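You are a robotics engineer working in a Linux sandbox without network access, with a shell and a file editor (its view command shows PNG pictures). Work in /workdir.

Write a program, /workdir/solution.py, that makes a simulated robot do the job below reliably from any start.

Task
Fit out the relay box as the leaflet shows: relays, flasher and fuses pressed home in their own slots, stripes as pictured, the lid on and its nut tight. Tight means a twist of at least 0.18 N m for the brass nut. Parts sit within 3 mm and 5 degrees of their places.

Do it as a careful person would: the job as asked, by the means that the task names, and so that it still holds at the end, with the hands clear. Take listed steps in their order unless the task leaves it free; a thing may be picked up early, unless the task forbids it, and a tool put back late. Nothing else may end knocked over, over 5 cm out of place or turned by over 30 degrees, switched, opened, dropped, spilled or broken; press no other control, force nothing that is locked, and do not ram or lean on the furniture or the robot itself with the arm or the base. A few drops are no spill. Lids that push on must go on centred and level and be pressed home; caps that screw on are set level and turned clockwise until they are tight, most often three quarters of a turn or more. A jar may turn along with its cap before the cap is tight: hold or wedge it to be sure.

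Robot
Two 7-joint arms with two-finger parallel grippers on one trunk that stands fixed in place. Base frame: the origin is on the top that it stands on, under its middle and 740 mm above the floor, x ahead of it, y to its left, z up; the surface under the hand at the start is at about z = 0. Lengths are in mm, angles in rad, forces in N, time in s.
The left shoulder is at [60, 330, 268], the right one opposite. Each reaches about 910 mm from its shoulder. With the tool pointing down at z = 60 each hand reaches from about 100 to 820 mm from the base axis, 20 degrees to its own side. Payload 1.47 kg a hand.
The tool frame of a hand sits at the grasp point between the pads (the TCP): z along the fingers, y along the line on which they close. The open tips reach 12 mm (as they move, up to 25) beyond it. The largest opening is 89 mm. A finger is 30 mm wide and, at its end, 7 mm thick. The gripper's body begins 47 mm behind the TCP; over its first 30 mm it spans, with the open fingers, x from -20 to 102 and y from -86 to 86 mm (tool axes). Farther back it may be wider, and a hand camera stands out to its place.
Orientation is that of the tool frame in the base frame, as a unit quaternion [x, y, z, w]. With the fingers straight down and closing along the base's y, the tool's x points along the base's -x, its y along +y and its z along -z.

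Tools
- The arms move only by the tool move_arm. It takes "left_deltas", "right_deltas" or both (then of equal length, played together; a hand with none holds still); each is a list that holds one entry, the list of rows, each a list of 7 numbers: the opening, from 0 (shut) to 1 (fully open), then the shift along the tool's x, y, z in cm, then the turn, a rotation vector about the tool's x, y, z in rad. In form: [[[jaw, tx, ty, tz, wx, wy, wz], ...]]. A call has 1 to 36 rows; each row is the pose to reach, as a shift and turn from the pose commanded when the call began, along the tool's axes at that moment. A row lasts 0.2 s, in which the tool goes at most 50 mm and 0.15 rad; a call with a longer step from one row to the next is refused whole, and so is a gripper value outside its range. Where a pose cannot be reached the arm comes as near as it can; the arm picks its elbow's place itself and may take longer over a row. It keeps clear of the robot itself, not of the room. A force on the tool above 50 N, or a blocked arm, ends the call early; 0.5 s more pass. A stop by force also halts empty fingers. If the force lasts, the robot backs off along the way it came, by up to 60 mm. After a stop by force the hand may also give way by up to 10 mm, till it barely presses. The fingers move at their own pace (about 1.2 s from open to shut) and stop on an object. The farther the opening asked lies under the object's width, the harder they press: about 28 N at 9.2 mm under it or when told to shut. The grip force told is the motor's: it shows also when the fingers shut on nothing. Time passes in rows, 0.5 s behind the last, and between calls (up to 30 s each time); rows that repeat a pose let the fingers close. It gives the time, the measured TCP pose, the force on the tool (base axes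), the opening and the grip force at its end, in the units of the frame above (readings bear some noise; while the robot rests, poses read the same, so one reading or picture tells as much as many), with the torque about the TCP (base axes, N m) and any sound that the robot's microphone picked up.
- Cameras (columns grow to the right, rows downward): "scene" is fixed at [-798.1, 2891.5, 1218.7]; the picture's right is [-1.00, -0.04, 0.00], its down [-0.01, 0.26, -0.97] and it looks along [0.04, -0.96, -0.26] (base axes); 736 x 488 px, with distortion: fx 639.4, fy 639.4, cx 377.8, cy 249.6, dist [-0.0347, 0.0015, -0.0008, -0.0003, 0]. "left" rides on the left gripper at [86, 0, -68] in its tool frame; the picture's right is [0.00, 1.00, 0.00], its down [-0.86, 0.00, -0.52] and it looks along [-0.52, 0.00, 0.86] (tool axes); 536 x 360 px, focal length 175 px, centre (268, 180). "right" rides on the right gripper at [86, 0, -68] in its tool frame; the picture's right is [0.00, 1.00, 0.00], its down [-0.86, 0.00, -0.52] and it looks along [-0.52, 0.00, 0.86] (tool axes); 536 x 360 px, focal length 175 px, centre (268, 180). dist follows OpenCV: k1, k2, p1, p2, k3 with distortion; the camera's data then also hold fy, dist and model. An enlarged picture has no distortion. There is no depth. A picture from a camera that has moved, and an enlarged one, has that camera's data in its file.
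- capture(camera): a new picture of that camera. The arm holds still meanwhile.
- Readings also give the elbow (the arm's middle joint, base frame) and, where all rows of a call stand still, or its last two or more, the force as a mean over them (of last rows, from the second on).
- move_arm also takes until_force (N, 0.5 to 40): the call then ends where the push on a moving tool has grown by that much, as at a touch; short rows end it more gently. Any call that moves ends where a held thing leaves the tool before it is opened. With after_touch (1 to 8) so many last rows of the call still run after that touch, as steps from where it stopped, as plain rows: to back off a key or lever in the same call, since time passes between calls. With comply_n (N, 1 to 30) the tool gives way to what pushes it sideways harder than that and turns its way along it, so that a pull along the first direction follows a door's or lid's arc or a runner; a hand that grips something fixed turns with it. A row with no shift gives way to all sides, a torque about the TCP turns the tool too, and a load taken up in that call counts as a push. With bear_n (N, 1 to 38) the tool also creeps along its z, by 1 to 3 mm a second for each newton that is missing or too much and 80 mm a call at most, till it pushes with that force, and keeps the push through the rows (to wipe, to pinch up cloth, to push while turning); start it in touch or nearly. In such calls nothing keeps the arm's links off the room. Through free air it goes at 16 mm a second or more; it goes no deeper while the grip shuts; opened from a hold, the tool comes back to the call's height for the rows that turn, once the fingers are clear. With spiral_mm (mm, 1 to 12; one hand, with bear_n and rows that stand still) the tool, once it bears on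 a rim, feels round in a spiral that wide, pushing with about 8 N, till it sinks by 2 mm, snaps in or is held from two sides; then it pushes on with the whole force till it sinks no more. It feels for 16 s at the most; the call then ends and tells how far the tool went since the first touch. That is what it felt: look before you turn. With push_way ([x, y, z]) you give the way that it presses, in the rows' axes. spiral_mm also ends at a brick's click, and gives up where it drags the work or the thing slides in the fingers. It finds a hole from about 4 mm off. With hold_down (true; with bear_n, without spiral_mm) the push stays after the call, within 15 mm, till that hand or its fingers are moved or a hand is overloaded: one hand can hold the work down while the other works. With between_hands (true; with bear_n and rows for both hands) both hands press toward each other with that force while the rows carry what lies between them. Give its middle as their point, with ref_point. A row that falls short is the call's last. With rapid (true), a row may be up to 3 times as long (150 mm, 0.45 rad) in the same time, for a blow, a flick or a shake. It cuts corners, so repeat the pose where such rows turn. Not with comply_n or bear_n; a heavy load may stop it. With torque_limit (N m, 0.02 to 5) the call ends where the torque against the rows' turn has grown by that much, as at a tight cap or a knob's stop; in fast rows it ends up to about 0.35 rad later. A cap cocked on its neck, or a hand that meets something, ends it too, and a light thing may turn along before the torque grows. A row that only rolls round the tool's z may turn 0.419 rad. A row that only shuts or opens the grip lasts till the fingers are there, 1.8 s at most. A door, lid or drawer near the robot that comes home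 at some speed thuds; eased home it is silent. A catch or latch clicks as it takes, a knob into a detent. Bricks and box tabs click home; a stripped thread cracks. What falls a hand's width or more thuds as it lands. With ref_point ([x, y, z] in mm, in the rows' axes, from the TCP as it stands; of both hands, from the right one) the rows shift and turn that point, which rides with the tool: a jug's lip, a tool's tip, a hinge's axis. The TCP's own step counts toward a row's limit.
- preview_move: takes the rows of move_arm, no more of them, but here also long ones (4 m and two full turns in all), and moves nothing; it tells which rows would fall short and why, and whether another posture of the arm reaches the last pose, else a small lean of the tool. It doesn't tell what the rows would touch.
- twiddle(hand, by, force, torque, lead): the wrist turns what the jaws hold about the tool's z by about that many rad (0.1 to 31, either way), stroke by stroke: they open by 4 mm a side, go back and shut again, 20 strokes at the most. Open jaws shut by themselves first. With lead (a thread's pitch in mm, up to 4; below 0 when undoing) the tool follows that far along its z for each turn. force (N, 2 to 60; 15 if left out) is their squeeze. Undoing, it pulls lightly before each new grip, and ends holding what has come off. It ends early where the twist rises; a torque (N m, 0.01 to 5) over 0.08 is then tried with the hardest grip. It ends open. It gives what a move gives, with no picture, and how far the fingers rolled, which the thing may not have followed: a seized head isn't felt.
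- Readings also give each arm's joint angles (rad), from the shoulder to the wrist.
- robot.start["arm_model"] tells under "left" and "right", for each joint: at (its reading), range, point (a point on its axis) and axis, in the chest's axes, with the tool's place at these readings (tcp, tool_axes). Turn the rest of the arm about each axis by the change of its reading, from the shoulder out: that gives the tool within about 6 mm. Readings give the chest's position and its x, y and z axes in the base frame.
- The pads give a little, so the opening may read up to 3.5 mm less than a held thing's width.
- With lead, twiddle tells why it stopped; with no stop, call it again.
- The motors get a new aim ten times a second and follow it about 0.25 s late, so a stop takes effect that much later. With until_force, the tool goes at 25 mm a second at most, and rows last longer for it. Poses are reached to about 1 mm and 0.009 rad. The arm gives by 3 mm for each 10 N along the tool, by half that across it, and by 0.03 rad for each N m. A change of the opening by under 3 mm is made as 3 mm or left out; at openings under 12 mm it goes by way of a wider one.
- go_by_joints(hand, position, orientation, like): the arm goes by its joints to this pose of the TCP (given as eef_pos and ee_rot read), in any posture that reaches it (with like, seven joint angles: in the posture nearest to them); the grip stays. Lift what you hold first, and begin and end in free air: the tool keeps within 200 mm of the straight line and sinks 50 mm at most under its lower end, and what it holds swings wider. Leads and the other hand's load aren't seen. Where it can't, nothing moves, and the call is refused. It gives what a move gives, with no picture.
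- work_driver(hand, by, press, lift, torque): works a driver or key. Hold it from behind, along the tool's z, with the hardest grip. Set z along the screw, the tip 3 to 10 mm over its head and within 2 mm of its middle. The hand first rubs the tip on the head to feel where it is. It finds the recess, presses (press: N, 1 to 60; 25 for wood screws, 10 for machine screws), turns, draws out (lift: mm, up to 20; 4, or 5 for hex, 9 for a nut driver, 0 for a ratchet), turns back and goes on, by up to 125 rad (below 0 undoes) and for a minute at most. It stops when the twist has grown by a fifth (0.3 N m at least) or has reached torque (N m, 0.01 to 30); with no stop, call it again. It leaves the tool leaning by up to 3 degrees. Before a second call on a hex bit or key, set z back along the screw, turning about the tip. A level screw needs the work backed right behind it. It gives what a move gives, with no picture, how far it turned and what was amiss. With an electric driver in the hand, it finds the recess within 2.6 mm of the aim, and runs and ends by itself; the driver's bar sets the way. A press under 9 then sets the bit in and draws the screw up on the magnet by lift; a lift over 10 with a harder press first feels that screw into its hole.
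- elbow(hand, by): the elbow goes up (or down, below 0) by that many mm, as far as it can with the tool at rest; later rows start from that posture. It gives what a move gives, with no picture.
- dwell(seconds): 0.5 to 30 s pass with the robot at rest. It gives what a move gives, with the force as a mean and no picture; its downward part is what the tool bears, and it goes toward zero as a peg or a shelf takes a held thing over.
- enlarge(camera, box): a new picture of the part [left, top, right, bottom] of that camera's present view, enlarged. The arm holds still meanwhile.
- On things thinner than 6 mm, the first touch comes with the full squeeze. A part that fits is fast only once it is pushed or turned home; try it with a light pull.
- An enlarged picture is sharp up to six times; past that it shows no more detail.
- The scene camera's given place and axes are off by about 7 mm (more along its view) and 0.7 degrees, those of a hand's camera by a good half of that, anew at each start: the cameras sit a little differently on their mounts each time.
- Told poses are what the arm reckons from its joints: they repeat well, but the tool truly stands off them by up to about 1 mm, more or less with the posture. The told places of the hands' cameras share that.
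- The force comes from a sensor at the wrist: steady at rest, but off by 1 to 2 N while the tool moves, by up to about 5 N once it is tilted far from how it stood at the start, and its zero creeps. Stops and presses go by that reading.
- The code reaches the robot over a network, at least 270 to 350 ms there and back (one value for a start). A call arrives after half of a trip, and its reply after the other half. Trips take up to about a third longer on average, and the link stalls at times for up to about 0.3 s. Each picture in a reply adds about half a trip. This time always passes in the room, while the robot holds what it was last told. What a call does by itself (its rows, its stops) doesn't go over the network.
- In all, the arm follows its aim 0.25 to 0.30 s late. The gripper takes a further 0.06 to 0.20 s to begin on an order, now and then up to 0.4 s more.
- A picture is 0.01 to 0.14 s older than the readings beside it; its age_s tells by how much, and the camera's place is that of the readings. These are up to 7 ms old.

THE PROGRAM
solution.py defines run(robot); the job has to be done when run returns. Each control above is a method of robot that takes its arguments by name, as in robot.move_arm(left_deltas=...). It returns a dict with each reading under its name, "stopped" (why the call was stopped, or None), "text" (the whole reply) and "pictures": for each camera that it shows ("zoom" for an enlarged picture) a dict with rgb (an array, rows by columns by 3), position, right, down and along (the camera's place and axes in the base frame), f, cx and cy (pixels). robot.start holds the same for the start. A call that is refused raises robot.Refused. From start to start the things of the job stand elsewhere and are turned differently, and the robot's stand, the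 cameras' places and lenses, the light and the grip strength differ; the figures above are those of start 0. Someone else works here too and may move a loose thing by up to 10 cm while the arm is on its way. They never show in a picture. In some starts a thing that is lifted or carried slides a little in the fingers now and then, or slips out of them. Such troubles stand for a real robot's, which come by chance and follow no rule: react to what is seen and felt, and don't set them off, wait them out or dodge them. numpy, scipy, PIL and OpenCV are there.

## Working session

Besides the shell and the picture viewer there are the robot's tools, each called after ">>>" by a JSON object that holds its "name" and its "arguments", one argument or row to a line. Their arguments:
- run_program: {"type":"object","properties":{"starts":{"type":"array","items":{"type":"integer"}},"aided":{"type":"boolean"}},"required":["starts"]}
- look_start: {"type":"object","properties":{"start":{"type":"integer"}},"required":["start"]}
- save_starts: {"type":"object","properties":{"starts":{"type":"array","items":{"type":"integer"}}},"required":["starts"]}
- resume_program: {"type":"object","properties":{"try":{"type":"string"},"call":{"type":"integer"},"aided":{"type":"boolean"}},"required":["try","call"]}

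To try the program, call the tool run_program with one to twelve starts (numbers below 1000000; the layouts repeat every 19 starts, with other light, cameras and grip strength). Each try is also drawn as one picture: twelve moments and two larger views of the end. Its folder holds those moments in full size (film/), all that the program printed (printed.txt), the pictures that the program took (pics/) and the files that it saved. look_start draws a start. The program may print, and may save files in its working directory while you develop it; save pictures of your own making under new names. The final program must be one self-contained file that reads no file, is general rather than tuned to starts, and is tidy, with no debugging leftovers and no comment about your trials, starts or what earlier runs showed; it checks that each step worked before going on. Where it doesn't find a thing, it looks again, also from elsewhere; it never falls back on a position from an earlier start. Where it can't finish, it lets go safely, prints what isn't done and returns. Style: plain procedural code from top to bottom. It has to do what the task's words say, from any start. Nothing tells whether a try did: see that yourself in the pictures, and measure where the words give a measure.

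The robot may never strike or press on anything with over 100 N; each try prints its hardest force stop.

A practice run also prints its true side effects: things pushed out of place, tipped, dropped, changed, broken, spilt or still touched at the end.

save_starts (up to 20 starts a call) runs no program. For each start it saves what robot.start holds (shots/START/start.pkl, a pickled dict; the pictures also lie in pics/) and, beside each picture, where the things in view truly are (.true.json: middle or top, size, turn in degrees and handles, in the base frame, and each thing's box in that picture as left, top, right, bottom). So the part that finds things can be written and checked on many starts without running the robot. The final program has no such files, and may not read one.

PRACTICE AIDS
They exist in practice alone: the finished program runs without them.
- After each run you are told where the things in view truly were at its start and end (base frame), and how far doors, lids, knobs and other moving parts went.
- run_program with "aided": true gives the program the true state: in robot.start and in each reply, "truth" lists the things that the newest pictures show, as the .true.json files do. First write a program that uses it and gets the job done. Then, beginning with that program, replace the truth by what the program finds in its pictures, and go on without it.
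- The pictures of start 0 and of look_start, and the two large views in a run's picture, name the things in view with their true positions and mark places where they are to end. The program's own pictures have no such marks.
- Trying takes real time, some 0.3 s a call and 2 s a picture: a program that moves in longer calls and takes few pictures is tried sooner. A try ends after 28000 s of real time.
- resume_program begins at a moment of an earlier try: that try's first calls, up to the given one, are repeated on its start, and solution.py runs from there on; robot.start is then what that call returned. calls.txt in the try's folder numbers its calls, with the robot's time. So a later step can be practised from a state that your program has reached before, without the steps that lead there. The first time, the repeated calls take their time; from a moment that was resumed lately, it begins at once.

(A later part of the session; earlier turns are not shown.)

```bash
cd /workdir && cat dev/p3_fit.py dev/p4_find.py
```

```text
# ---------------------------------------------------------------- fitting shapes to pictures

def make_view(picture, hand):
    axes = np.array([picture["right"], picture["down"], picture["along"]]).T
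    rgb = np.ascontiguousarray(picture["rgb"])
    tone = cv2.GaussianBlur(255 * (rgb.astype("f4") / 255) ** 0.7, (0, 0), 0.8)
    return {"hand": hand, "rgb": rgb, "tone": tone, "f": picture["f"], "hide": [],
            "centre": np.array([picture["cx"], picture["cy"]]) - 0.5,
            "told": pose(Rotation.from_matrix(axes).as_matrix(), picture["position"])}


def camera(view):
    return view["told"] @ S["mount_error"][view["hand"]]


def project(view, M, points):
    """Pixels of points whose frame has the pose M in the camera's."""
    c = apply(M, points)
    return c[..., :2] / np.maximum(c[..., 2:], 1) * view["f"] + view["centre"]


def sample(image, pixels):
    flat = pixels.astype("f4").reshape(len(pixels), -1, 2)
    values = cv2.remap(image, flat, None, cv2.INTER_LINEAR, borderMode=cv2.BORDER_REPLICATE)
    return values.reshape(pixels.shape[:-1] + image.shape[2:])


def in_picture(view, pixels, border=3):
    return ((pixels > border) & (pixels < np.array(view["rgb"].shape[1::-1]) - border)).all(-1)


def stacked(blocks):
    return np.array([B for B, _ in blocks]), np.array([half for _, half in blocks])


def hidden(points, eye, blocks, grow=0.0):
    """Which points have one of the blocks between them and the eye."""
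    if not blocks:
        return np.zeros(len(points), bool)
    B, half = stacked(blocks)
    start, half = (points - B[:, None, :3, 3]) @ B[:, :3, :3], half[:, None] + grow
    way = (eye - points) @ B[:, :3, :3] + 1e-9
    a, b = (-half - start) / way, (half - start) / way
    return (np.minimum(a, b).max(2).clip(0) < np.maximum(a, b).min(2).clip(max=1)).any(0)


def outline(view, shape, T):
    """The shape's edge samples that the view shows: points, pixels, normals, signs, weights."""
    M = inv(camera(view)) @ T
    eye, rows = inv(M)[:3, 3], shape["edges"]
    ray = unit(eye - rows[:, :3])
    first, second = (rows[:, 6:9] * ray).sum(1), (rows[:, 9:12] * ray).sum(1)
    crease = (first > 0) & (second > 0) & (np.abs(first - second) > 1e-6)
    keep = (np.maximum(first, second) > 0) & ~(crease & (rows[:, 16] > 0))
    keep &= np.abs((rows[:, 3:6] * ray).sum(1)) < 0.93
    rows, crease, ray = rows[keep], crease[keep], ray[keep]
    outward, grazed = unit(rows[:, 6:9] + rows[:, 9:12]), unit(np.cross(rows[:, 3:6], ray))
    grazed *= np.sign((grazed * outward).sum(1, keepdims=True))
    points = rows[:, :3] + rows[:, 17:] * np.where(crease[:, None], outward, grazed)
    pixels = project(view, M, points)
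    keep = in_picture(view, pixels) & ~hidden(points, eye, shape["solid"], -0.8)
    keep &= ~hidden(apply(T, points), apply(T, eye), view["hide"], -0.8)
    rows, crease, points, pixels = rows[keep], crease[keep], points[keep], pixels[keep]
    normals = unit(project(view, M, points + 0.1 * rows[:, 3:6]) - pixels)[:, ::-1] * (1, -1)
    bright = project(view, M, points + 0.1 * rows[:, 12:15]) - pixels
    signs = np.sign((bright * normals).sum(1).round(9))
    return points, pixels, normals, signs, rows[:, 15] * np.where(crease, 0.4, 1)


def edge_offsets(view, pixels, normals, signs, reach):
    """How far along each normal the picture's edge lies (pixels), and how clear it is (0..1)."""
    steps = np.arange(-np.ceil(reach) - 1, np.ceil(reach) + 1.1, 0.5)
    line = pixels[:, None] + steps[:, None] * normals[:, None]
    along = (normals[:, ::-1] * (1, -1))[:, None]
    profile = sum(sample(view["tone"], line + k * along) for k in (-3, -1.5, 0, 1.5, 3)) / 5
    slope, steps = profile[:, 3:] - profile[:, :-3], steps[1:-2] + 0.25
    strength = norm(slope, axis=2) * (signs[:, None] * slope.sum(2) >= 0)
    left, mid, right = strength[:, :-2], strength[:, 1:-1], strength[:, 2:]
    peak = (mid >= left) & (mid > right)
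    merit = peak * np.sqrt(mid) * np.exp(-0.7 * (steps[1:-1] / reach) ** 2)
    at = np.arange(len(pixels)), merit.argmax(1)
    bend = np.minimum(left[at] - 2 * mid[at] + right[at], -1e-6)
    offsets = steps[1:-1][at[1]] + 0.25 * np.clip((left[at] - right[at]) / bend, -1, 1)
    return offsets, peak[at] * np.clip((mid[at] - 3) / 9, 0, 1)


def matches(view, shape, T, reach):
    """Edge samples, with the pixels where the picture has them; reach is in mm."""
    points, pixels, normals, signs, weight = outline(view, shape, T)
    scale = view["f"] / max(20, (inv(camera(view)) @ T)[2, 3])
    if not len(points):
        return points, pixels, normals, weight, weight, scale
    offsets, clear = edge_offsets(view, pixels, normals, signs, max(1.5, reach * scale))
    return points, pixels + offsets[:, None] * normals, normals, weight, clear, scale


def refine(views, shape, T, spread, axes=np.eye(4), reaches=(2.5, 2, 1.5, 1, 0.7, 0.5, 0.5)):
    """Fits the pose; spread tells how far it may be off (mm and degrees, in the given axes).

    Gives the pose and the share of its edges that the pictures bear out.
    """
    prior, Q = T, np.kron(np.eye(2), axes[:3, :3].T @ T[:3, :3])
    stiffness = Q.T / (np.array(spread) * np.r_[1, 1, 1, np.radians([1, 1, 1])]) ** 2 @ Q
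    for reach in reaches:
        found = [(view, matches(view, shape, T, reach)) for view in views]
        for _ in range(2):
            off = inv(prior) @ T
            H, g = stiffness, -stiffness @ np.r_[off[:3, 3], rotvec(off)]
            borne = total = 1e-9
            for view, (points, pixels, normals, weight, clear, scale) in found:
                M = inv(camera(view)) @ T
                c = apply(M, points)
                miss = ((pixels - project(view, M, points)) * normals).sum(1) / scale
                pull = np.c_[normals, -(normals * c[:, :2]).sum(1) / c[:, 2]]
                pull = (pull * (view["f"] / scale / c[:, 2:])) @ M[:3, :3]
                J = np.c_[pull, np.cross(points, pull)]
                w = weight * clear / (1 + (miss / max(0.4 * reach, 0.5 / scale)) ** 2) / 0.3
                H, g = H + (J.T * w) @ J, g + (J.T * w) @ miss
                borne += (weight * clear * np.exp(-(miss / max(0.5, 1.2 / scale)) ** 2)).sum()
                total += weight.sum()
            T = T @ small(np.linalg.solve(H, g))
    return T, borne / max(total, 15)


def edge_maps(view, slack):
    """For eight directions, how clear an edge there is within slack pixels of each pixel."""
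    slack = int(np.clip(round(slack), 1, 12))
    cache = view.setdefault("maps", {})
    if slack not in cache:
        tone = cv2.GaussianBlur(view["tone"], (0, 0), 0.5 + 0.15 * slack)
        gx, gy = (cv2.Sobel(tone, cv2.CV_32F, 1 - k, k) / 8 for k in (0, 1))
        xx, xy, yy = (gx * gx).sum(2), (gx * gy).sum(2), (gy * gy).sum(2)
        angle, size = 0.5 * np.arctan2(2 * xy, xx - yy), np.sqrt(xx + yy)
        size = np.clip((size - 1.5) / 4, 0, 1) * (size > 0.8 * cv2.dilate(size, np.ones((5, 5))))
        disc = cv2.getStructuringElement(cv2.MORPH_ELLIPSE, (2 * slack + 1,) * 2)
        maps = [cv2.dilate((size * np.cos(angle - k * np.pi / 8) ** 16).astype("f4"), disc)
                for k in range(8)]
        cache[slack] = np.array([cv2.GaussianBlur(m, (0, 0), 0.6 * slack) for m in maps])
    return cache[slack]


def sweep(views, shape, T, offsets, slack):
    """How well the shape's edges are borne out when it is shifted by each of the offsets."""
    borne, total = np.zeros(len(offsets)), 0
    for view in views:
        points, _, normals, _, weight = outline(view, shape, T)
        M = inv(camera(view))
        maps = edge_maps(view, slack * view["f"] / max(20, (M @ T)[2, 3]))
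        pixels = project(view, M, apply(T, points) + offsets[:, None])
        u, v = np.rint(pixels).astype(int).transpose(2, 0, 1)
        way = np.rint(np.arctan2(normals[:, 1], normals[:, 0]) * 8 / np.pi).astype(int) % 8
        found = maps[way, v.clip(0, maps.shape[1] - 1), u.clip(0, maps.shape[2] - 1)]
        borne += (found * in_picture(view, pixels, 0)) @ weight
        total += weight.sum()
    return borne / max(total, 15)


def slid(views, shape, T, offsets, slack=1.2):
    """The best of the shifted poses, after its score."""
    scores = sweep(views, shape, T, offsets, slack)
    return scores.max(), shift(*offsets[scores.argmax()]) @ T


def best(guesses, count):
    return [T for _, T in sorted(guesses, key=lambda guess: -guess[0])[:count]]


def plan_view(view, T, xs, ys):
    """The picture laid onto the x-y plane of T (rows along x), and where it has pixels."""
    points = np.c_[grid(xs, ys), np.zeros(len(xs) * len(ys))].reshape(len(xs), len(ys), 3)
    pixels = project(view, inv(camera(view)) @ T, points)
    return sample(view["rgb"], pixels), in_picture(view, pixels, 1)


def match_deck(view, T, reach, step):
    """The deck's best match within reach of T, at T's heading and height."""
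    rows, columns = 2 * int(53 / step) + 1, 2 * int(91 / step) + 1
    drawing = cv2.resize(DECK["drawing"], (columns, rows), interpolation=cv2.INTER_AREA)
    n = int(reach / step)
    xs, ys = ((np.arange(size + 2 * n) - size // 2 - n) * step for size in (rows, columns))
    rgb, valid = plan_view(view, T, xs, ys)
    grey = rgb.astype("f4").mean(2)
    detail = (grey - cv2.GaussianBlur(grey, (0, 0), 6 / step)) * valid + 1e-3 * grey
    drawing = cv2.GaussianBlur(drawing - cv2.GaussianBlur(drawing, (0, 0), 6 / step), (0, 0), 0.7)
    _, score, _, (j, i) = cv2.minMaxLoc(cv2.matchTemplate(detail, drawing, cv2.TM_CCOEFF_NORMED))
    return T @ shift((i - n) * step, (j - n) * step), score


def calibrate(hand, views, box):
    """Finds how the hand's camera sits on its mount, and the box, from views of the deck."""
    sigma = np.r_[5, 5, 5, [0.01] * 3, 20, 20, 0.2, 0.1,
                  np.tile([0.4, 0.4, 0.4, 0.001, 0.001, 0.001], len(views))]
    found, whites = [], []
    for view in views:
        T = max((match_deck(view, shift(z=z) @ box, 20, 1.0) for z in span(12, 2)),
                key=lambda match: match[1])[0]
        T, score = refine([view], DECK, T, (9, 9, 9, 1, 1, 1),
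                          reaches=(1.5, 1.2, 1, 0.8, 0.5, 0.5))
        if score < 0.5:
            raise Trouble("the box's deck is not plain in the %s camera" % hand)
        found.append(matches(view, DECK, T, 0.5))
        rgb, valid = plan_view(view, T, span(50, 2), span(90, 2))
        whites.append(np.median(rgb[valid], axis=0))
    S["white"][hand] = np.median(whites, axis=0)

    def residuals(x):
        T = box @ small([*x[6:9], 0, 0, x[9]])
        out = [x / sigma]
        for k, (view, (points, pixels, normals, weight, clear, _)) in enumerate(zip(views, found)):
            M = inv(view["told"] @ small(x[10 + 6 * k:16 + 6 * k]) @ small(x[:6])) @ T
            miss = ((project(view, M, points) - pixels) * normals).sum(1)
            out.append(weight * clear * miss)
        return np.concatenate(out)

    x = np.zeros(len(sigma))
    S["mount_error"][hand] = np.eye(4)
    x = least_squares(residuals, x, x_scale=sigma).x
    S["mount_error"][hand] = small(x[:6])
    return box @ small([*x[6:9], 0, 0, x[9]])


# ---------------------------------------------------------------- finding parts

def middle(shape, T):
    return apply(T, (0, 0, shape["height"] / 2))


def place_of(part):
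    return middle(part["shape"], part["T"])


def parts_near(point, reach):
    return [part for part in S["loose"] + S["fitted"] if norm((place_of(part) - point)[:2]) < reach
            and abs(place_of(part)[2] - point[2]) < 30]


def forget(*parts):
    S["loose"] = [part for part in S["loose"] if all(part is not gone for gone in parts)]


def hsv_of(view):
    if "hsv" not in view:
        balanced = cv2.GaussianBlur(view["rgb"], (0, 0), 0.8) / S["white"][view["hand"]]
        view["hsv"] = cv2.cvtColor(balanced.astype("f4"), cv2.COLOR_RGB2HSV)
    return view["hsv"]


def paint_match(hsv, kind):
    hue, tolerance, pale, vivid, dark, bright = KINDS[kind][1]
    h, s, v = np.moveaxis(hsv, -1, 0)
    margins = [(tolerance - np.abs(wrapped(h - hue))) / 6,
               (s - pale) / 0.1, (vivid - s) / 0.06, (v - dark) / 0.12, (bright - v) / 0.12]
    return np.clip(np.min(margins, axis=0) + 0.5, 0, 1).astype("f4")


def paint_map(view, kind):
    cache = view.setdefault("paint", {})
    if kind not in cache:
        cache[kind] = paint_match(hsv_of(view), kind)
    return cache[kind]


def sees(view, point, border=8):
    eye = camera(view)
    return (in_picture(view, project(view, inv(eye), point), border)
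            and not hidden(point[None], eye[:3, 3], view["hide"])[0])


def paint_share(views, kind, T):
    """How much of the part's body shows its paint, in the view that shows it best."""
    shape, shares = KINDS[kind][0], [0.0]
    points = apply(T, grid(*[(-0.6, 0, 0.6)] * 3) * (*shape["half"], shape["height"] / 2)
                   + (0, 0, shape["height"] / 2))
    for view in views:
        pixels = project(view, inv(camera(view)), points)
        shown = in_picture(view, pixels) & ~hidden(points, camera(view)[:3, 3], view["hide"])
        if shown.sum() > 8:
            shares.append(sample(paint_map(view, kind), pixels[shown]).mean())
    return max(shares)


def peaks(image, least, radius):
    size = 2 * int(radius) + 1
    return np.argwhere((image > least) & (image == cv2.dilate(image, np.ones((size, size)))))


def patches(view, kind):
    """Places where the view may show a part of this kind."""
    if kind == "lid":
        return handle_places(view)
    radius = 10 * view["f"] / norm(camera(view)[:3, 3] - ground_point(view, BOARD_HEIGHT))
    paint = paint_map(view, kind)
    inner, outer = (cv2.GaussianBlur(paint, (0, 0), k * radius) for k in (0.55, 2.2))
    return [resting_point(view, at[::-1]) for at in peaks(inner - outer, 0.16, radius)]


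def handle_places(view):
    """The lid's handle is about as grey as the board, so it is sought by its outline."""
    T = shift(*ground_point(view, BOARD_HEIGHT + LID["pins"]))
    reach = min(150, 270 * norm((camera(view) - T)[:3, 3]) / view["f"])
    steps = span(reach, 3)
    offsets = grid(steps, steps, [0])
    view = dict(view, hide=[], maps=view.setdefault("maps", {}))
    scores = np.max([sweep([view], LID, T @ turn("z", yaw), offsets, 2.5)
                     for yaw in range(0, 180, 6)], axis=0).reshape(len(steps), -1)
    found = sorted(peaks(scores, 0.25, 8), key=lambda at: -scores[tuple(at)])
    return [middle(LID, T) + (*steps[at], 0) for at in found[:4]]


def ground_point(view, height, pixel=None):
    """Where the ray through a pixel (else through the picture's middle) meets a level plane."""
    pixel = np.array(view["rgb"].shape[1::-1]) / 2 if pixel is None else pixel
    eye = camera(view)
    ray = eye[:3, :3] @ np.r_[(pixel - view["centre"]) / view["f"], 1]
    return eye[:3, 3] + ray * (height - eye[2, 3]) / min(ray[2], -0.05)


def resting_point(view, pixel):
    """Where the middle of a small part is that shows at a pixel, if it rests on something."""
    for height in sorted({B[2, 3] + half[2] for B, half in fixtures()[:-1]}, reverse=True):
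        point = ground_point(view, height + 9, pixel)
        if floor_under(point) > height - 1:
            break
    return point


def corners(blocks):
    return np.concatenate([apply(B, grid(*[(-1, 1)] * 3) * half) for B, half in blocks])


def fixtures():
    """The blocks of all that is fixed, with the stud last."""
    return [TABLE, *placed(S["box"], [BOARD, *RACKS, *HOUSING, *DECK["solid"]])]


def floor_under(point):
    """The height of the highest fixed top under a point."""
    return max(B[2, 3] + half[2] for B, half in fixtures()[:-1]
               if B is TABLE[0] or (np.abs(apply(inv(B), point)) < half)[:2].all())


def about(point, rotation):
    return shift(*point) @ rotation @ shift(*-point)


def level_pose(shape, T):
    """The pose in which the part would rest squarely on what is under it, if T is near one."""
    centre = middle(shape, T)
    up = np.eye(3)[np.abs(T[2, :3]).argmax()]
    if shape["round"] and not up[2]:
        up = unit(T[2, :3] * (1, 1, 0))
    up = T[:3, :3] @ up * np.sign(T[2, :3] @ up)
    T = about(centre, pose(spin(np.cross(up, (0, 0, 1))))) @ T
    lifts = [floor_under(centre + (dx, dy, 0)) - corners(placed(T, shape[body]))[:, 2].min()
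             for body in ("solid", "blocks") for dx, dy in grid((-4, 0, 4), (-4, 0, 4))]
    lift = min(lifts, key=abs)
    return shift(z=lift) @ T if abs(lift) < 6 and up[2] > 0.975 else None


def fit_part(views, kind, T):
    """Fits a part's pose, squarely at rest where the pictures allow that."""
    shape = KINDS[kind][0]
    T, score = refine(views, shape, T, (4, 4, 4, 10, 10, 10))
    level = level_pose(shape, T)
    if level is not None:
        level, level_score = refine(views, shape, level, (4, 4, 0.1, 0.02, 0.02, 10))
        if level_score > 0.87 * score:
            T, score = level, max(score, level_score) + 0.03
    sunk = floor_under(middle(shape, T)) - middle(shape, T)[2]
    paint = paint_share(views, kind, T)
    merit = score * min(1, 0.4 + paint) * (1 if sunk < 0 else 0.8)
    return {"kind": kind, "shape": shape, "T": T, "merit": merit, "views": views}


def rough_poses(view, kind, point, reach, rests=None):
    """The likeliest ways for a part to lie near a point, as one view has them."""
    shape, guesses = KINDS[kind][0], []
    offsets = grid(span(reach, 1.5), span(reach, 1.5), [0])
    paint = cv2.blur(paint_map(view, kind), (9, 9))
    painted = 0.7 + 0.3 * sample(paint, project(view, inv(camera(view)), point + offsets))
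    view = dict(view, hide=[], maps=view.setdefault("maps", {}))
    for rest, period in shape["rests"][:rests]:
        turned = []
        for yaw in range(0, period, 5 if shape is LID else 10):
            T = shift(*point) @ turn("z", yaw) @ rest @ shift(z=-shape["height"] / 2)
            scores = sweep([view], shape, T, offsets, 1.2) * painted
            turned.append((scores.max(), shift(*offsets[scores.argmax()]) @ T))
        guesses += sorted(turned, key=lambda guess: -guess[0])[:2]
    return sorted(guesses, key=lambda guess: -guess[0])


def sightings(view, kind, thorough):
    """The parts of a kind that one view may show; unless thorough, plugs are taken to stand."""
    rests = None if thorough or kind.endswith(("fuse", "nut")) else 1
    for point in patches(view, kind):
        x, y, _ = apply(inv(S["box"]), point)
        on_box = abs(x) < 68 and abs(y) < 115
        behind = apply(inv(S["leaflet"]), point)
        if (behind[0] > 0 and abs(behind[1]) < 215 or parts_near(point, 12)
                or not thorough and (on_box or abs(y) > 410)):
            continue
        rough = rough_poses(view, kind, point, 6, rests)
        if rough[0][0] > 0.3:
            part = max((fit_part([view], kind, T) for T in best(rough, 3)),
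                       key=lambda part: part["merit"])
            if part["merit"] > 0.35:
                yield part


def locate(views, kind, point):
    """Finds a part, lying or leaning in any way, that the first view shows near a point."""
    shape, fits = KINDS[kind][0], []
    rough = best(rough_poses(views[0], kind, point, 9), 10)
    ray = unit(point - camera(views[0])[:3, 3])
    offsets = (span(30, 1.5)[:, None, None] * ray
               + grid(span(1.5, 1.5), span(1.5, 1.5), [0])).reshape(-1, 3)
    for angle in (0, 18):
        leans = [turn("z", way) @ turn("x", angle) @ turn("z", -way)
                 for way in range(0, 360 if angle else 1, 45)]
        guesses = [slid(views, shape, about(middle(shape, T), lean) @ T, offsets)
                   for T in rough for lean in leans]
        fits += [fit_part(views, kind, T) for T in best(guesses, 5)]
        found = max(fits, key=lambda part: part["merit"])
        if found["merit"] > 0.8:
            break
    return found


def find_leaflet(views):
    offsets = grid(span(60, 4), span(160, 4), [0]) @ S["box"][:3, :3].T
    guesses = [slid(views, LEAFLET, S["box"] @ shift(150, 0, -DECK_HEIGHT) @ turn("z", yaw),
                    offsets, 3) for yaw in span(9, 1.5)]
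    return refine(views, LEAFLET, best(guesses, 1)[0], (5, 5, 1, 0.1, 1, 2), reaches=(4, 3, 2))
```

```bash
cd /workdir && cat dev/p5_move.py dev/p6_look.py
```

```text
# ---------------------------------------------------------------- room to move

FULL_OPENING = 88.9
PALM = [block((-36, 36), (-52, 52), (-150, -46)), block((72, 112), (-13, 13), (-102, -65)),
        block((36, 72), (-13, 13), (-125, -80)), block((-58, -30), (-18, 18), (-125, -80)),
        block((-48, 48), (-48, 48), (-270, -150))]


def tip_depth(opening):
    """How far the finger tips reach beyond the TCP."""
    return np.sqrt(54.7 ** 2 - (opening / 2 - 9.45) ** 2) - 30


def gripper(opening):
    """The hand's blocks in its tool frame; the fingers thicken in steps toward the palm."""
    steps = ((15, 7, 0), (10, 13.5, 9.5), (14, 26, 41), (14, 38, 48), (14, 50, 55))
    return [block((-half, half), (side * opening / 2, side * (opening / 2 + thick)),
                  (-47, tip_depth(opening) - back))
            for half, thick, back in steps for side in (-1, 1)] + PALM


def clearance(blocks, poses, around):
    """For each pose, the blocks' least gap to those around, or a bit less; below 0 they overlap."""
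    if len(poses) > 100:
        return np.concatenate([clearance(blocks, poses[k:k + 100], around)
                               for k in range(0, len(poses), 100)])
    (A, a), (B, b) = stacked(blocks), stacked(around)
    A, a = (np.array(poses)[:, None] @ A).reshape(-1, 4, 4), np.tile(a, (len(poses), 1))
    centres = (A[None, :, :3, 3] - B[:, None, :3, 3]) @ B[:, :3, :3]
    gaps = norm((np.abs(centres) - b[:, None]).clip(0), axis=2).T - norm(a, axis=1)[:, None]
    i, j = np.nonzero(gaps < 16)
    R = B[j, :3, :3].swapaxes(1, 2) @ A[i, :3, :3]
    t = (B[j, None, :3, 3] - A[i, None, :3, 3]) @ A[i, :3, :3]
    own = np.broadcast_to(np.eye(3), R.shape)
    crossed = np.cross(own[:, :, None], R[:, None]).reshape(-1, 9, 3)
    axes = unit(np.concatenate([own, R, crossed + (1e-5, 0, 0)], axis=1))
    apart = (np.abs(axes @ t.swapaxes(1, 2)) - np.abs(axes) @ a[i, :, None]
             - np.abs(axes @ R.swapaxes(1, 2)) @ b[j, :, None])
    gaps[i, j] = apart.max(axis=(1, 2), initial=-99)
    return gaps.reshape(len(poses), -1).min(1)


def hand_blocks(hand, opening=None):
    """The blocks of a hand and of what it holds, in its tool frame."""
    held = S["held"][hand]
    if held:
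        return gripper(held["width"]) + placed(inv(held["grip"]), held["shape"]["blocks"])
    return gripper(S["opening"][hand] if opening is None else opening)


def robot_blocks(hand):
    """What the hand must keep clear of on the robot itself."""
    return PEDESTALS + placed(tcp(other(hand)), hand_blocks(other(hand)))


def obstacles(but=None):
    """The blocks of everything on the table."""
    blocks = fixtures() + placed(S["box"], CLUTTER) + placed(S["leaflet"], LEAFLET["blocks"])
    for part in S["loose"] + S["fitted"]:
        if part is not but:
            blocks += placed(part["T"], part["shape"]["blocks"])
    return blocks


def wrist_roll(hand, T):
    """Roughly how far the wrist is rolled from the middle of its range (degrees)."""
    x, y = T[:2, 3] - S["arms"][hand]["point"][0][:2]
    return wrapped(heading(T) - np.degrees(np.arctan2(y, x)))


def wrist_end(hand, path):
    """Roughly how far from its middle the last joint is at the end of a path (degrees)."""
    rolls = [wrist_roll(hand, T) for T in (S["aim"][hand], *path)]
    return abs(np.degrees(S["reading"][hand + "_joint angles"][6])
               + wrapped(np.diff(rolls)).sum() * S["arms"][hand]["axis"][6][2])


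def effort(hand, *poses):
    """A cost for rolling the wrist from pose to pose, and for coming near the arm's limits."""
    rolls = np.array([wrist_roll(hand, T) for T in (S["aim"][hand], *poses)])
    shoulder = np.add(S["reading"]["chest position"], S["arms"][hand]["point"][0])
    stretch = np.array([norm(apply(T, (0, 0, -269)) - shoulder) for T in poses])
    return (np.abs(np.diff(rolls)).sum() / 600 + (np.abs(rolls[1:]) - 140).clip(0).sum() / 60
            + (np.abs(stretch - 460) - 250).clip(0).sum() / 8)


# ---------------------------------------------------------------- moving

def call(control, **arguments):
    try:
        reply = getattr(S["robot"], control)(**arguments)
    except S["robot"].Refused as refusal:
        raise Trouble("the robot refused a call (%s)" % refusal)
    S["snaps"] += "snap" in reply["text"].partition("heard:")[2]
    if "left_eef_pos" in reply:
        S["reading"] = reply
    return reply


def tcp(hand):
    reading = S["reading"]
    return pose(Rotation.from_quat(reading[hand + "_ee_rot"]).as_matrix(),
                reading[hand + "_eef_pos"])


def width(hand):
    return S["reading"][hand + "_grip_width"]


def force(hand):
    return np.array(S["reading"][hand + "_force"])


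def side_of(hand):
    return 1 - 2 * HANDS.index(hand)


def other(hand):
    return HANDS[1 - HANDS.index(hand)]


def line(A, B, laps=0, step=45, bow=0):
    """Poses from A to B; laps adds full rolls about the tool's z, and bow a swerve ahead."""
    z = A[:3, :3].T @ B[:3, 2]
    swing = unit(np.cross((0, 0, 1), z)) * np.arccos(np.clip(z[2], -1, 1))
    roll = rotvec(spin(-swing) @ A[:3, :3].T @ B[:3, :3])[2] + 2 * np.pi * laps
    way = (B - A)[:3, 3]
    count = int(max((norm(way) + 4 * bow) / step, (norm(swing) + abs(roll)) / 0.145)) + 1
    return [pose(A[:3, :3] @ spin(swing * t) @ spin((0, 0, roll * t)),
                 A[:3, 3] + way * t + (4 * bow * t * (1 - t), 0, 0))
            for t in np.arange(1, count + 1) / count]


def rows_for(hand, path):
    steps = [inv(S["aim"][hand]) @ T for T in path]
    jaw = min(1, S["opening"][hand] / FULL_OPENING)
    return {hand + "_deltas": [[[float(v) for v in (jaw, *D[:3, 3] / 10, *rotvec(D))]
                                for D in steps]]}


def play(hand, path, opening=None, **options):
    """Takes the tool through the poses; tells whether it went unhindered."""
    if opening is not None:
        S["opening"][hand] = opening
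    for k in range(0, len(path), 21):
        piece = path[k:k + 21]
        stopped = call("move_arm", **rows_for(hand, piece), **options)["stopped"]
        miss = inv(piece[-1]) @ tcp(hand)
        miss = np.r_[miss[:3, 3], rotvec(miss)]
        close = not stopped and norm(miss[:3]) < 1.3 and norm(miss[3:]) < 0.012
        S["aim"][hand] = piece[-1] @ small(0.3 * miss) if close else tcp(hand)
        check_hold(hand)
        if stopped:
            return False
    return True


def check_hold(hand):
    held = S["held"][hand]
    if held and width(hand) < held["width"] - 6:
        S["held"][hand] = None
        x, y, _ = (tcp(hand) @ inv(held["grip"]))[:3, 3]
        S["hints"].append((held["kind"], np.array([x, y, floor_under((x, y, 0)) + 9])))
        raise Trouble("the %s slipped out of the fingers" % held["kind"])


def move(hand, T, opening=None, step=45, **options):
    return play(hand, line(S["aim"][hand], T, step=step), opening, **options)


def advance(hand, distance, opening=None, step=45, **options):
    """Moves the tool along its own axis."""
    return move(hand, S["aim"][hand] @ shift(z=distance), opening, step, **options)


def set_jaws(hand, opening):
    play(hand, [S["aim"][hand]], opening)
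    return width(hand)


def in_reach(hand, path):
    rows = rows_for(hand, path[::-1 - len(path) // 30][::-1])
    return "every row is in reach" in call("preview_move", **rows)


def route(hand, T, opening=None, then=None):
    """A free way to T, and on from there to then, if there is one; else None.

    It rises straight up, crosses above all loose things, if need be in a bow away from the
    trunk, and comes straight down.
    """
    A, blocks, robot = S["aim"][hand], hand_blocks(hand, opening), robot_blocks(hand)
    onward = [] if then is None else line(T, then)
    room = min(8, clearance(blocks, [A], robot)[0] - 1)
    if (clearance(blocks, [T], obstacles())[0] < 1
            or clearance(blocks, [T] + onward, robot).min() <= room):
        return None
    around, refusals = obstacles() + [block((-2000, 2000), (-2000, 2000), (0, 70))], 0
    for height, bow in ((0, 0), (140, 0), (190, 0), (230, 90), (290, 0), (330, 130)):
        up, over = (shift(z=max(0, height - P[2, 3])) @ P for P in (A, T))
        rise = line(A, up) + [up] if up[2, 3] > A[2, 3] else []
        fall = [over] + line(over, T) if over[2, 3] > T[2, 3] else []
        ends = {laps: wrist_end(hand, line(up, over, laps, bow=bow)) for laps in (0, 1, -1)}
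        for laps in sorted(ends, key=ends.get):
            path = rise + line(up, over, laps, bow=bow) + fall
            crossing = [up] + line(up, over, laps, 20, bow)
            if (ends[laps] < 205 and clearance(blocks, crossing, around).min() > 15
                    and clearance(blocks, path + crossing, robot).min() > room):
                if in_reach(hand, path + onward):
                    return path
                refusals += 1
                if refusals == 4:
                    return None
    return None


def follow(hand, path, opening=None):
    if not play(hand, path, opening) or norm((tcp(hand) - path[-1])[:3, 3]) > 4:
        raise Trouble("the %s hand did not get where it was sent" % hand)


def travel(hand, goals, opening=None):
    """Goes to the first of the poses to which there is a way; tells whether there was one."""
    for T in goals:
        path = route(hand, T, opening)
        if path:
            follow(hand, path, opening)
            return True
    return False


def park(hand):
    """Takes the hand up and out to its own side."""
    side, (_, y, z) = side_of(hand), tcp(hand)[:3, 3]
    goals = [down((320, side * 570, 290), yaw) for yaw in range(0, 360, 30)]
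    if (side * y < 540 or z < 250) and not travel(hand, sorted(goals, key=lambda T: effort(hand, T))):
        raise Trouble("the %s hand has no way out" % hand)


# ---------------------------------------------------------------- looking

# Where a hand surveys its own half of the table from: place beside the box, yaw and pitch.
STATIONS = [((55, 230, 370), 25, 17), ((-40, 290, 300), 90, 15), ((-110, 170, 300), 170, 15),
            ((20, 120, 260), 45, 25)]


def look(hand, point, half):
    """An enlarged picture that shows at least half mm to each side of the point."""
    lens = S["lens"][hand]
    M = inv(tcp(hand) @ lens["mount"] @ S["mount_error"][hand])
    whole = np.array(lens["rgb"].shape[1::-1])
    size = whole * np.clip(lens["f"] * half / apply(M, point)[2] / whole[1], 1 / 12, 1 / 2)
    centre = np.clip(project(lens, M, point), size, whole - size)
    box = [int(round(v)) for v in (*centre - size, *centre + size)]
    view = make_view(call("enlarge", camera=hand, box=box)["pictures"]["zoom"], hand)
    for each in HANDS:
        view["hide"] += placed(tcp(each), gripper(width(each))[:-4])
    if hand in S["boxes"]:
        view["hide"] += fixtures()
    for part in S["fitted"]:
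        view["hide"] += placed(part["T"], part["shape"]["solid"])
    return view


def find_box():
    """Seeks the deck, turned any way, in front of the robot."""
    centre = shift(330, 0, DECK_HEIGHT)
    for half in (190, 320):
        for hand in HANDS:
            view = look(hand, centre[:3, 3], half)
            T, score = max((match_deck(view, centre @ turn("z", yaw), half, 2.0)
                            for yaw in range(0, 360, 4)), key=lambda match: match[1])
            if score > 0.35:
                return T
    raise Trouble("the box is not in sight")


def calibrate_camera(hand):
    side, centre, views = side_of(hand), S["box"][:3, 3], []
    park(other(hand))
    for place, yaw, pitch in (((20, 0, 150), 0, 0), ((0, 40 * side, 190), 80, 0),
                              ((-50, 0, 170), 160, 10), ((40, 170 * side, 310), 45, 15)):
        if travel(hand, [down(centre + place, side * (yaw + more), pitch) for more in (0, 25)]):
            views.append(look(hand, centre, 95))
    S["box"] = S["boxes"][hand] = calibrate(hand, views, S["box"])


def begin(robot):
    """Finds the box and the leaflet, calibrates the cameras and surveys the table."""
    S.update(robot=robot, reading=robot.start, arms=robot.start["arm_model"], aim={}, opening={},
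             lens={}, white={}, boxes={}, mount_error={}, held={}, loose=[], hints=[], fitted=[],
             missed=[], snaps=0)
    for hand in HANDS:
        lens = make_view(robot.start["pictures"][hand], hand)
        S["lens"][hand] = dict(lens, mount=inv(tcp(hand)) @ lens["told"])
        S["aim"][hand], S["opening"][hand] = tcp(hand), width(hand)
        S["mount_error"][hand], S["held"][hand] = np.eye(4), None
    for hand in HANDS:
        move(hand, down((380, 270 * side_of(hand), 380), 25 * side_of(hand), 15))
    S["box"] = find_box()
    S["leaflet"] = S["box"] @ shift(110, 0, -DECK_HEIGHT)
    wide = [look(hand, S["box"][:3, 3], 999) for hand in HANDS]
    for hand in HANDS[::-1]:
        calibrate_camera(hand)
    leaflet, score = find_leaflet(wide)
    if score > 0.3:
        S["leaflet"] = leaflet
    for hand in HANDS:
        survey(hand, STATIONS[0], KINDS)


def survey(hand, station, kinds):
    """Notes the parts that show on the hand's half of the table, and hints of others."""
    (x, y, z), yaw, pitch = station
    side, centre = side_of(hand), S["box"][:3, 3] * (1, 1, 0)
    park(other(hand))
    goals = [down(centre + (x, side * y, z), side * (yaw + more), pitch) for more in (0, 30)]
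    if not travel(hand, goals, FULL_OPENING):
        return
    tiles = [(x, y, 125) for x in (-135, 35) for y in (95, 305)]
    if station is not STATIONS[0]:
        tiles += [(-50, 520, 220), (-220, 200, 220)]
    views = [look(hand, centre + (x, side * y, BOARD_HEIGHT), half) for x, y, half in tiles]
    seen = [part for view in views for kind in kinds
            for part in sightings(view, kind, station is not STATIONS[0])]
    for part in sorted(seen, key=lambda part: -part["merit"]):
        if part["merit"] > 0.6 and not parts_near(place_of(part), 14):
            S["loose"].append(part)
        elif not any(kind == part["kind"] and norm(point - place_of(part)) < 30
                     for kind, point in S["hints"]) and not parts_near(place_of(part), 14):
            S["hints"].append((part["kind"], place_of(part)))


def close_views(point):
    """Two views of a point, from straight above and aslant."""
    pairs = [(cost, down(point + (0, 0, 152), yaw) @ shift(-75), aside)
             for cost, aside in ((0, shift(85)), (0.4, shift(10, 85)), (0.4, shift(10, -85)))
             for yaw in range(0, 360, 30)]
    for hand in hands_for(point):
        park(other(hand))
        pairs.sort(key=lambda pair: pair[0] + effort(hand, pair[1], pair[1] @ pair[2]))
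        for _, first, aside in pairs[:24]:
            second = first @ aside
            room = clearance(gripper(60), line(first, second), obstacles())
            path = room.min() > 10 and route(hand, first, 60, then=second)
            if path:
                follow(hand, path, 60)
                view = look(hand, point, 72)
                follow(hand, line(first, second))
                return [view, look(hand, point, 72)]
    return None


def hands_for(point):
    return HANDS if point[1] > S["box"][1, 3] - 40 else HANDS[::-1]


def examine(kind, point):
    """Measures a part of this kind near the point, if there is one, and what lies beside it."""
    views = close_views(point)
    stale = [part for part in S["loose"] if norm((place_of(part) - point)[:2]) < 55
             and (part["kind"] == kind or views and part["shape"] is not LID)]
    forget(*stale)
    if not views:
        return None
    others = {part["kind"] for part in stale} | {name for name in KINDS if "fuse" in name}
    found = []
    for name in [kind, *sorted(others - {kind})]:
        for place in sorted(patches(views[0], name), key=lambda place: norm(place - point))[:4]:
            if norm((place - point)[:2]) < 75 and not parts_near(place, 12):
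                part = locate(views, name, place)
                if part["merit"] > 0.55 and not parts_near(place_of(part), 12):
                    S["loose"].append(part)
                    found += [part] * (name == kind)
    return min(found, key=lambda part: norm(place_of(part) - point), default=None)


def find(kind):
    """A loose part of this kind, freshly measured; the table is searched again if need be."""
    searches = [(hand, station) for station in STATIONS[1:] + STATIONS[:1] for hand in HANDS]
    point = S["box"][:3, 3]
    while True:
        known = [part for part in S["loose"] if part["kind"] == kind]
        hints = [k for k, hint in enumerate(S["hints"]) if hint[0] == kind]
        if known or hints:
            point = (place_of(max(known, key=lambda part: part["merit"])) if known
                     else S["hints"].pop(hints[0])[1])
            part = examine(kind, point)
            if part and norm((place_of(part) - point)[:2]) > 25:
                part = examine(kind, place_of(part))
            if part:
                return part
        elif searches:
            first = len(searches) % 2 == 0 and hands_for(point)[0] == "right"
            survey(*searches.pop(int(first)), [kind])
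        else:
            raise Trouble("the %s is nowhere to be seen" % kind)
```

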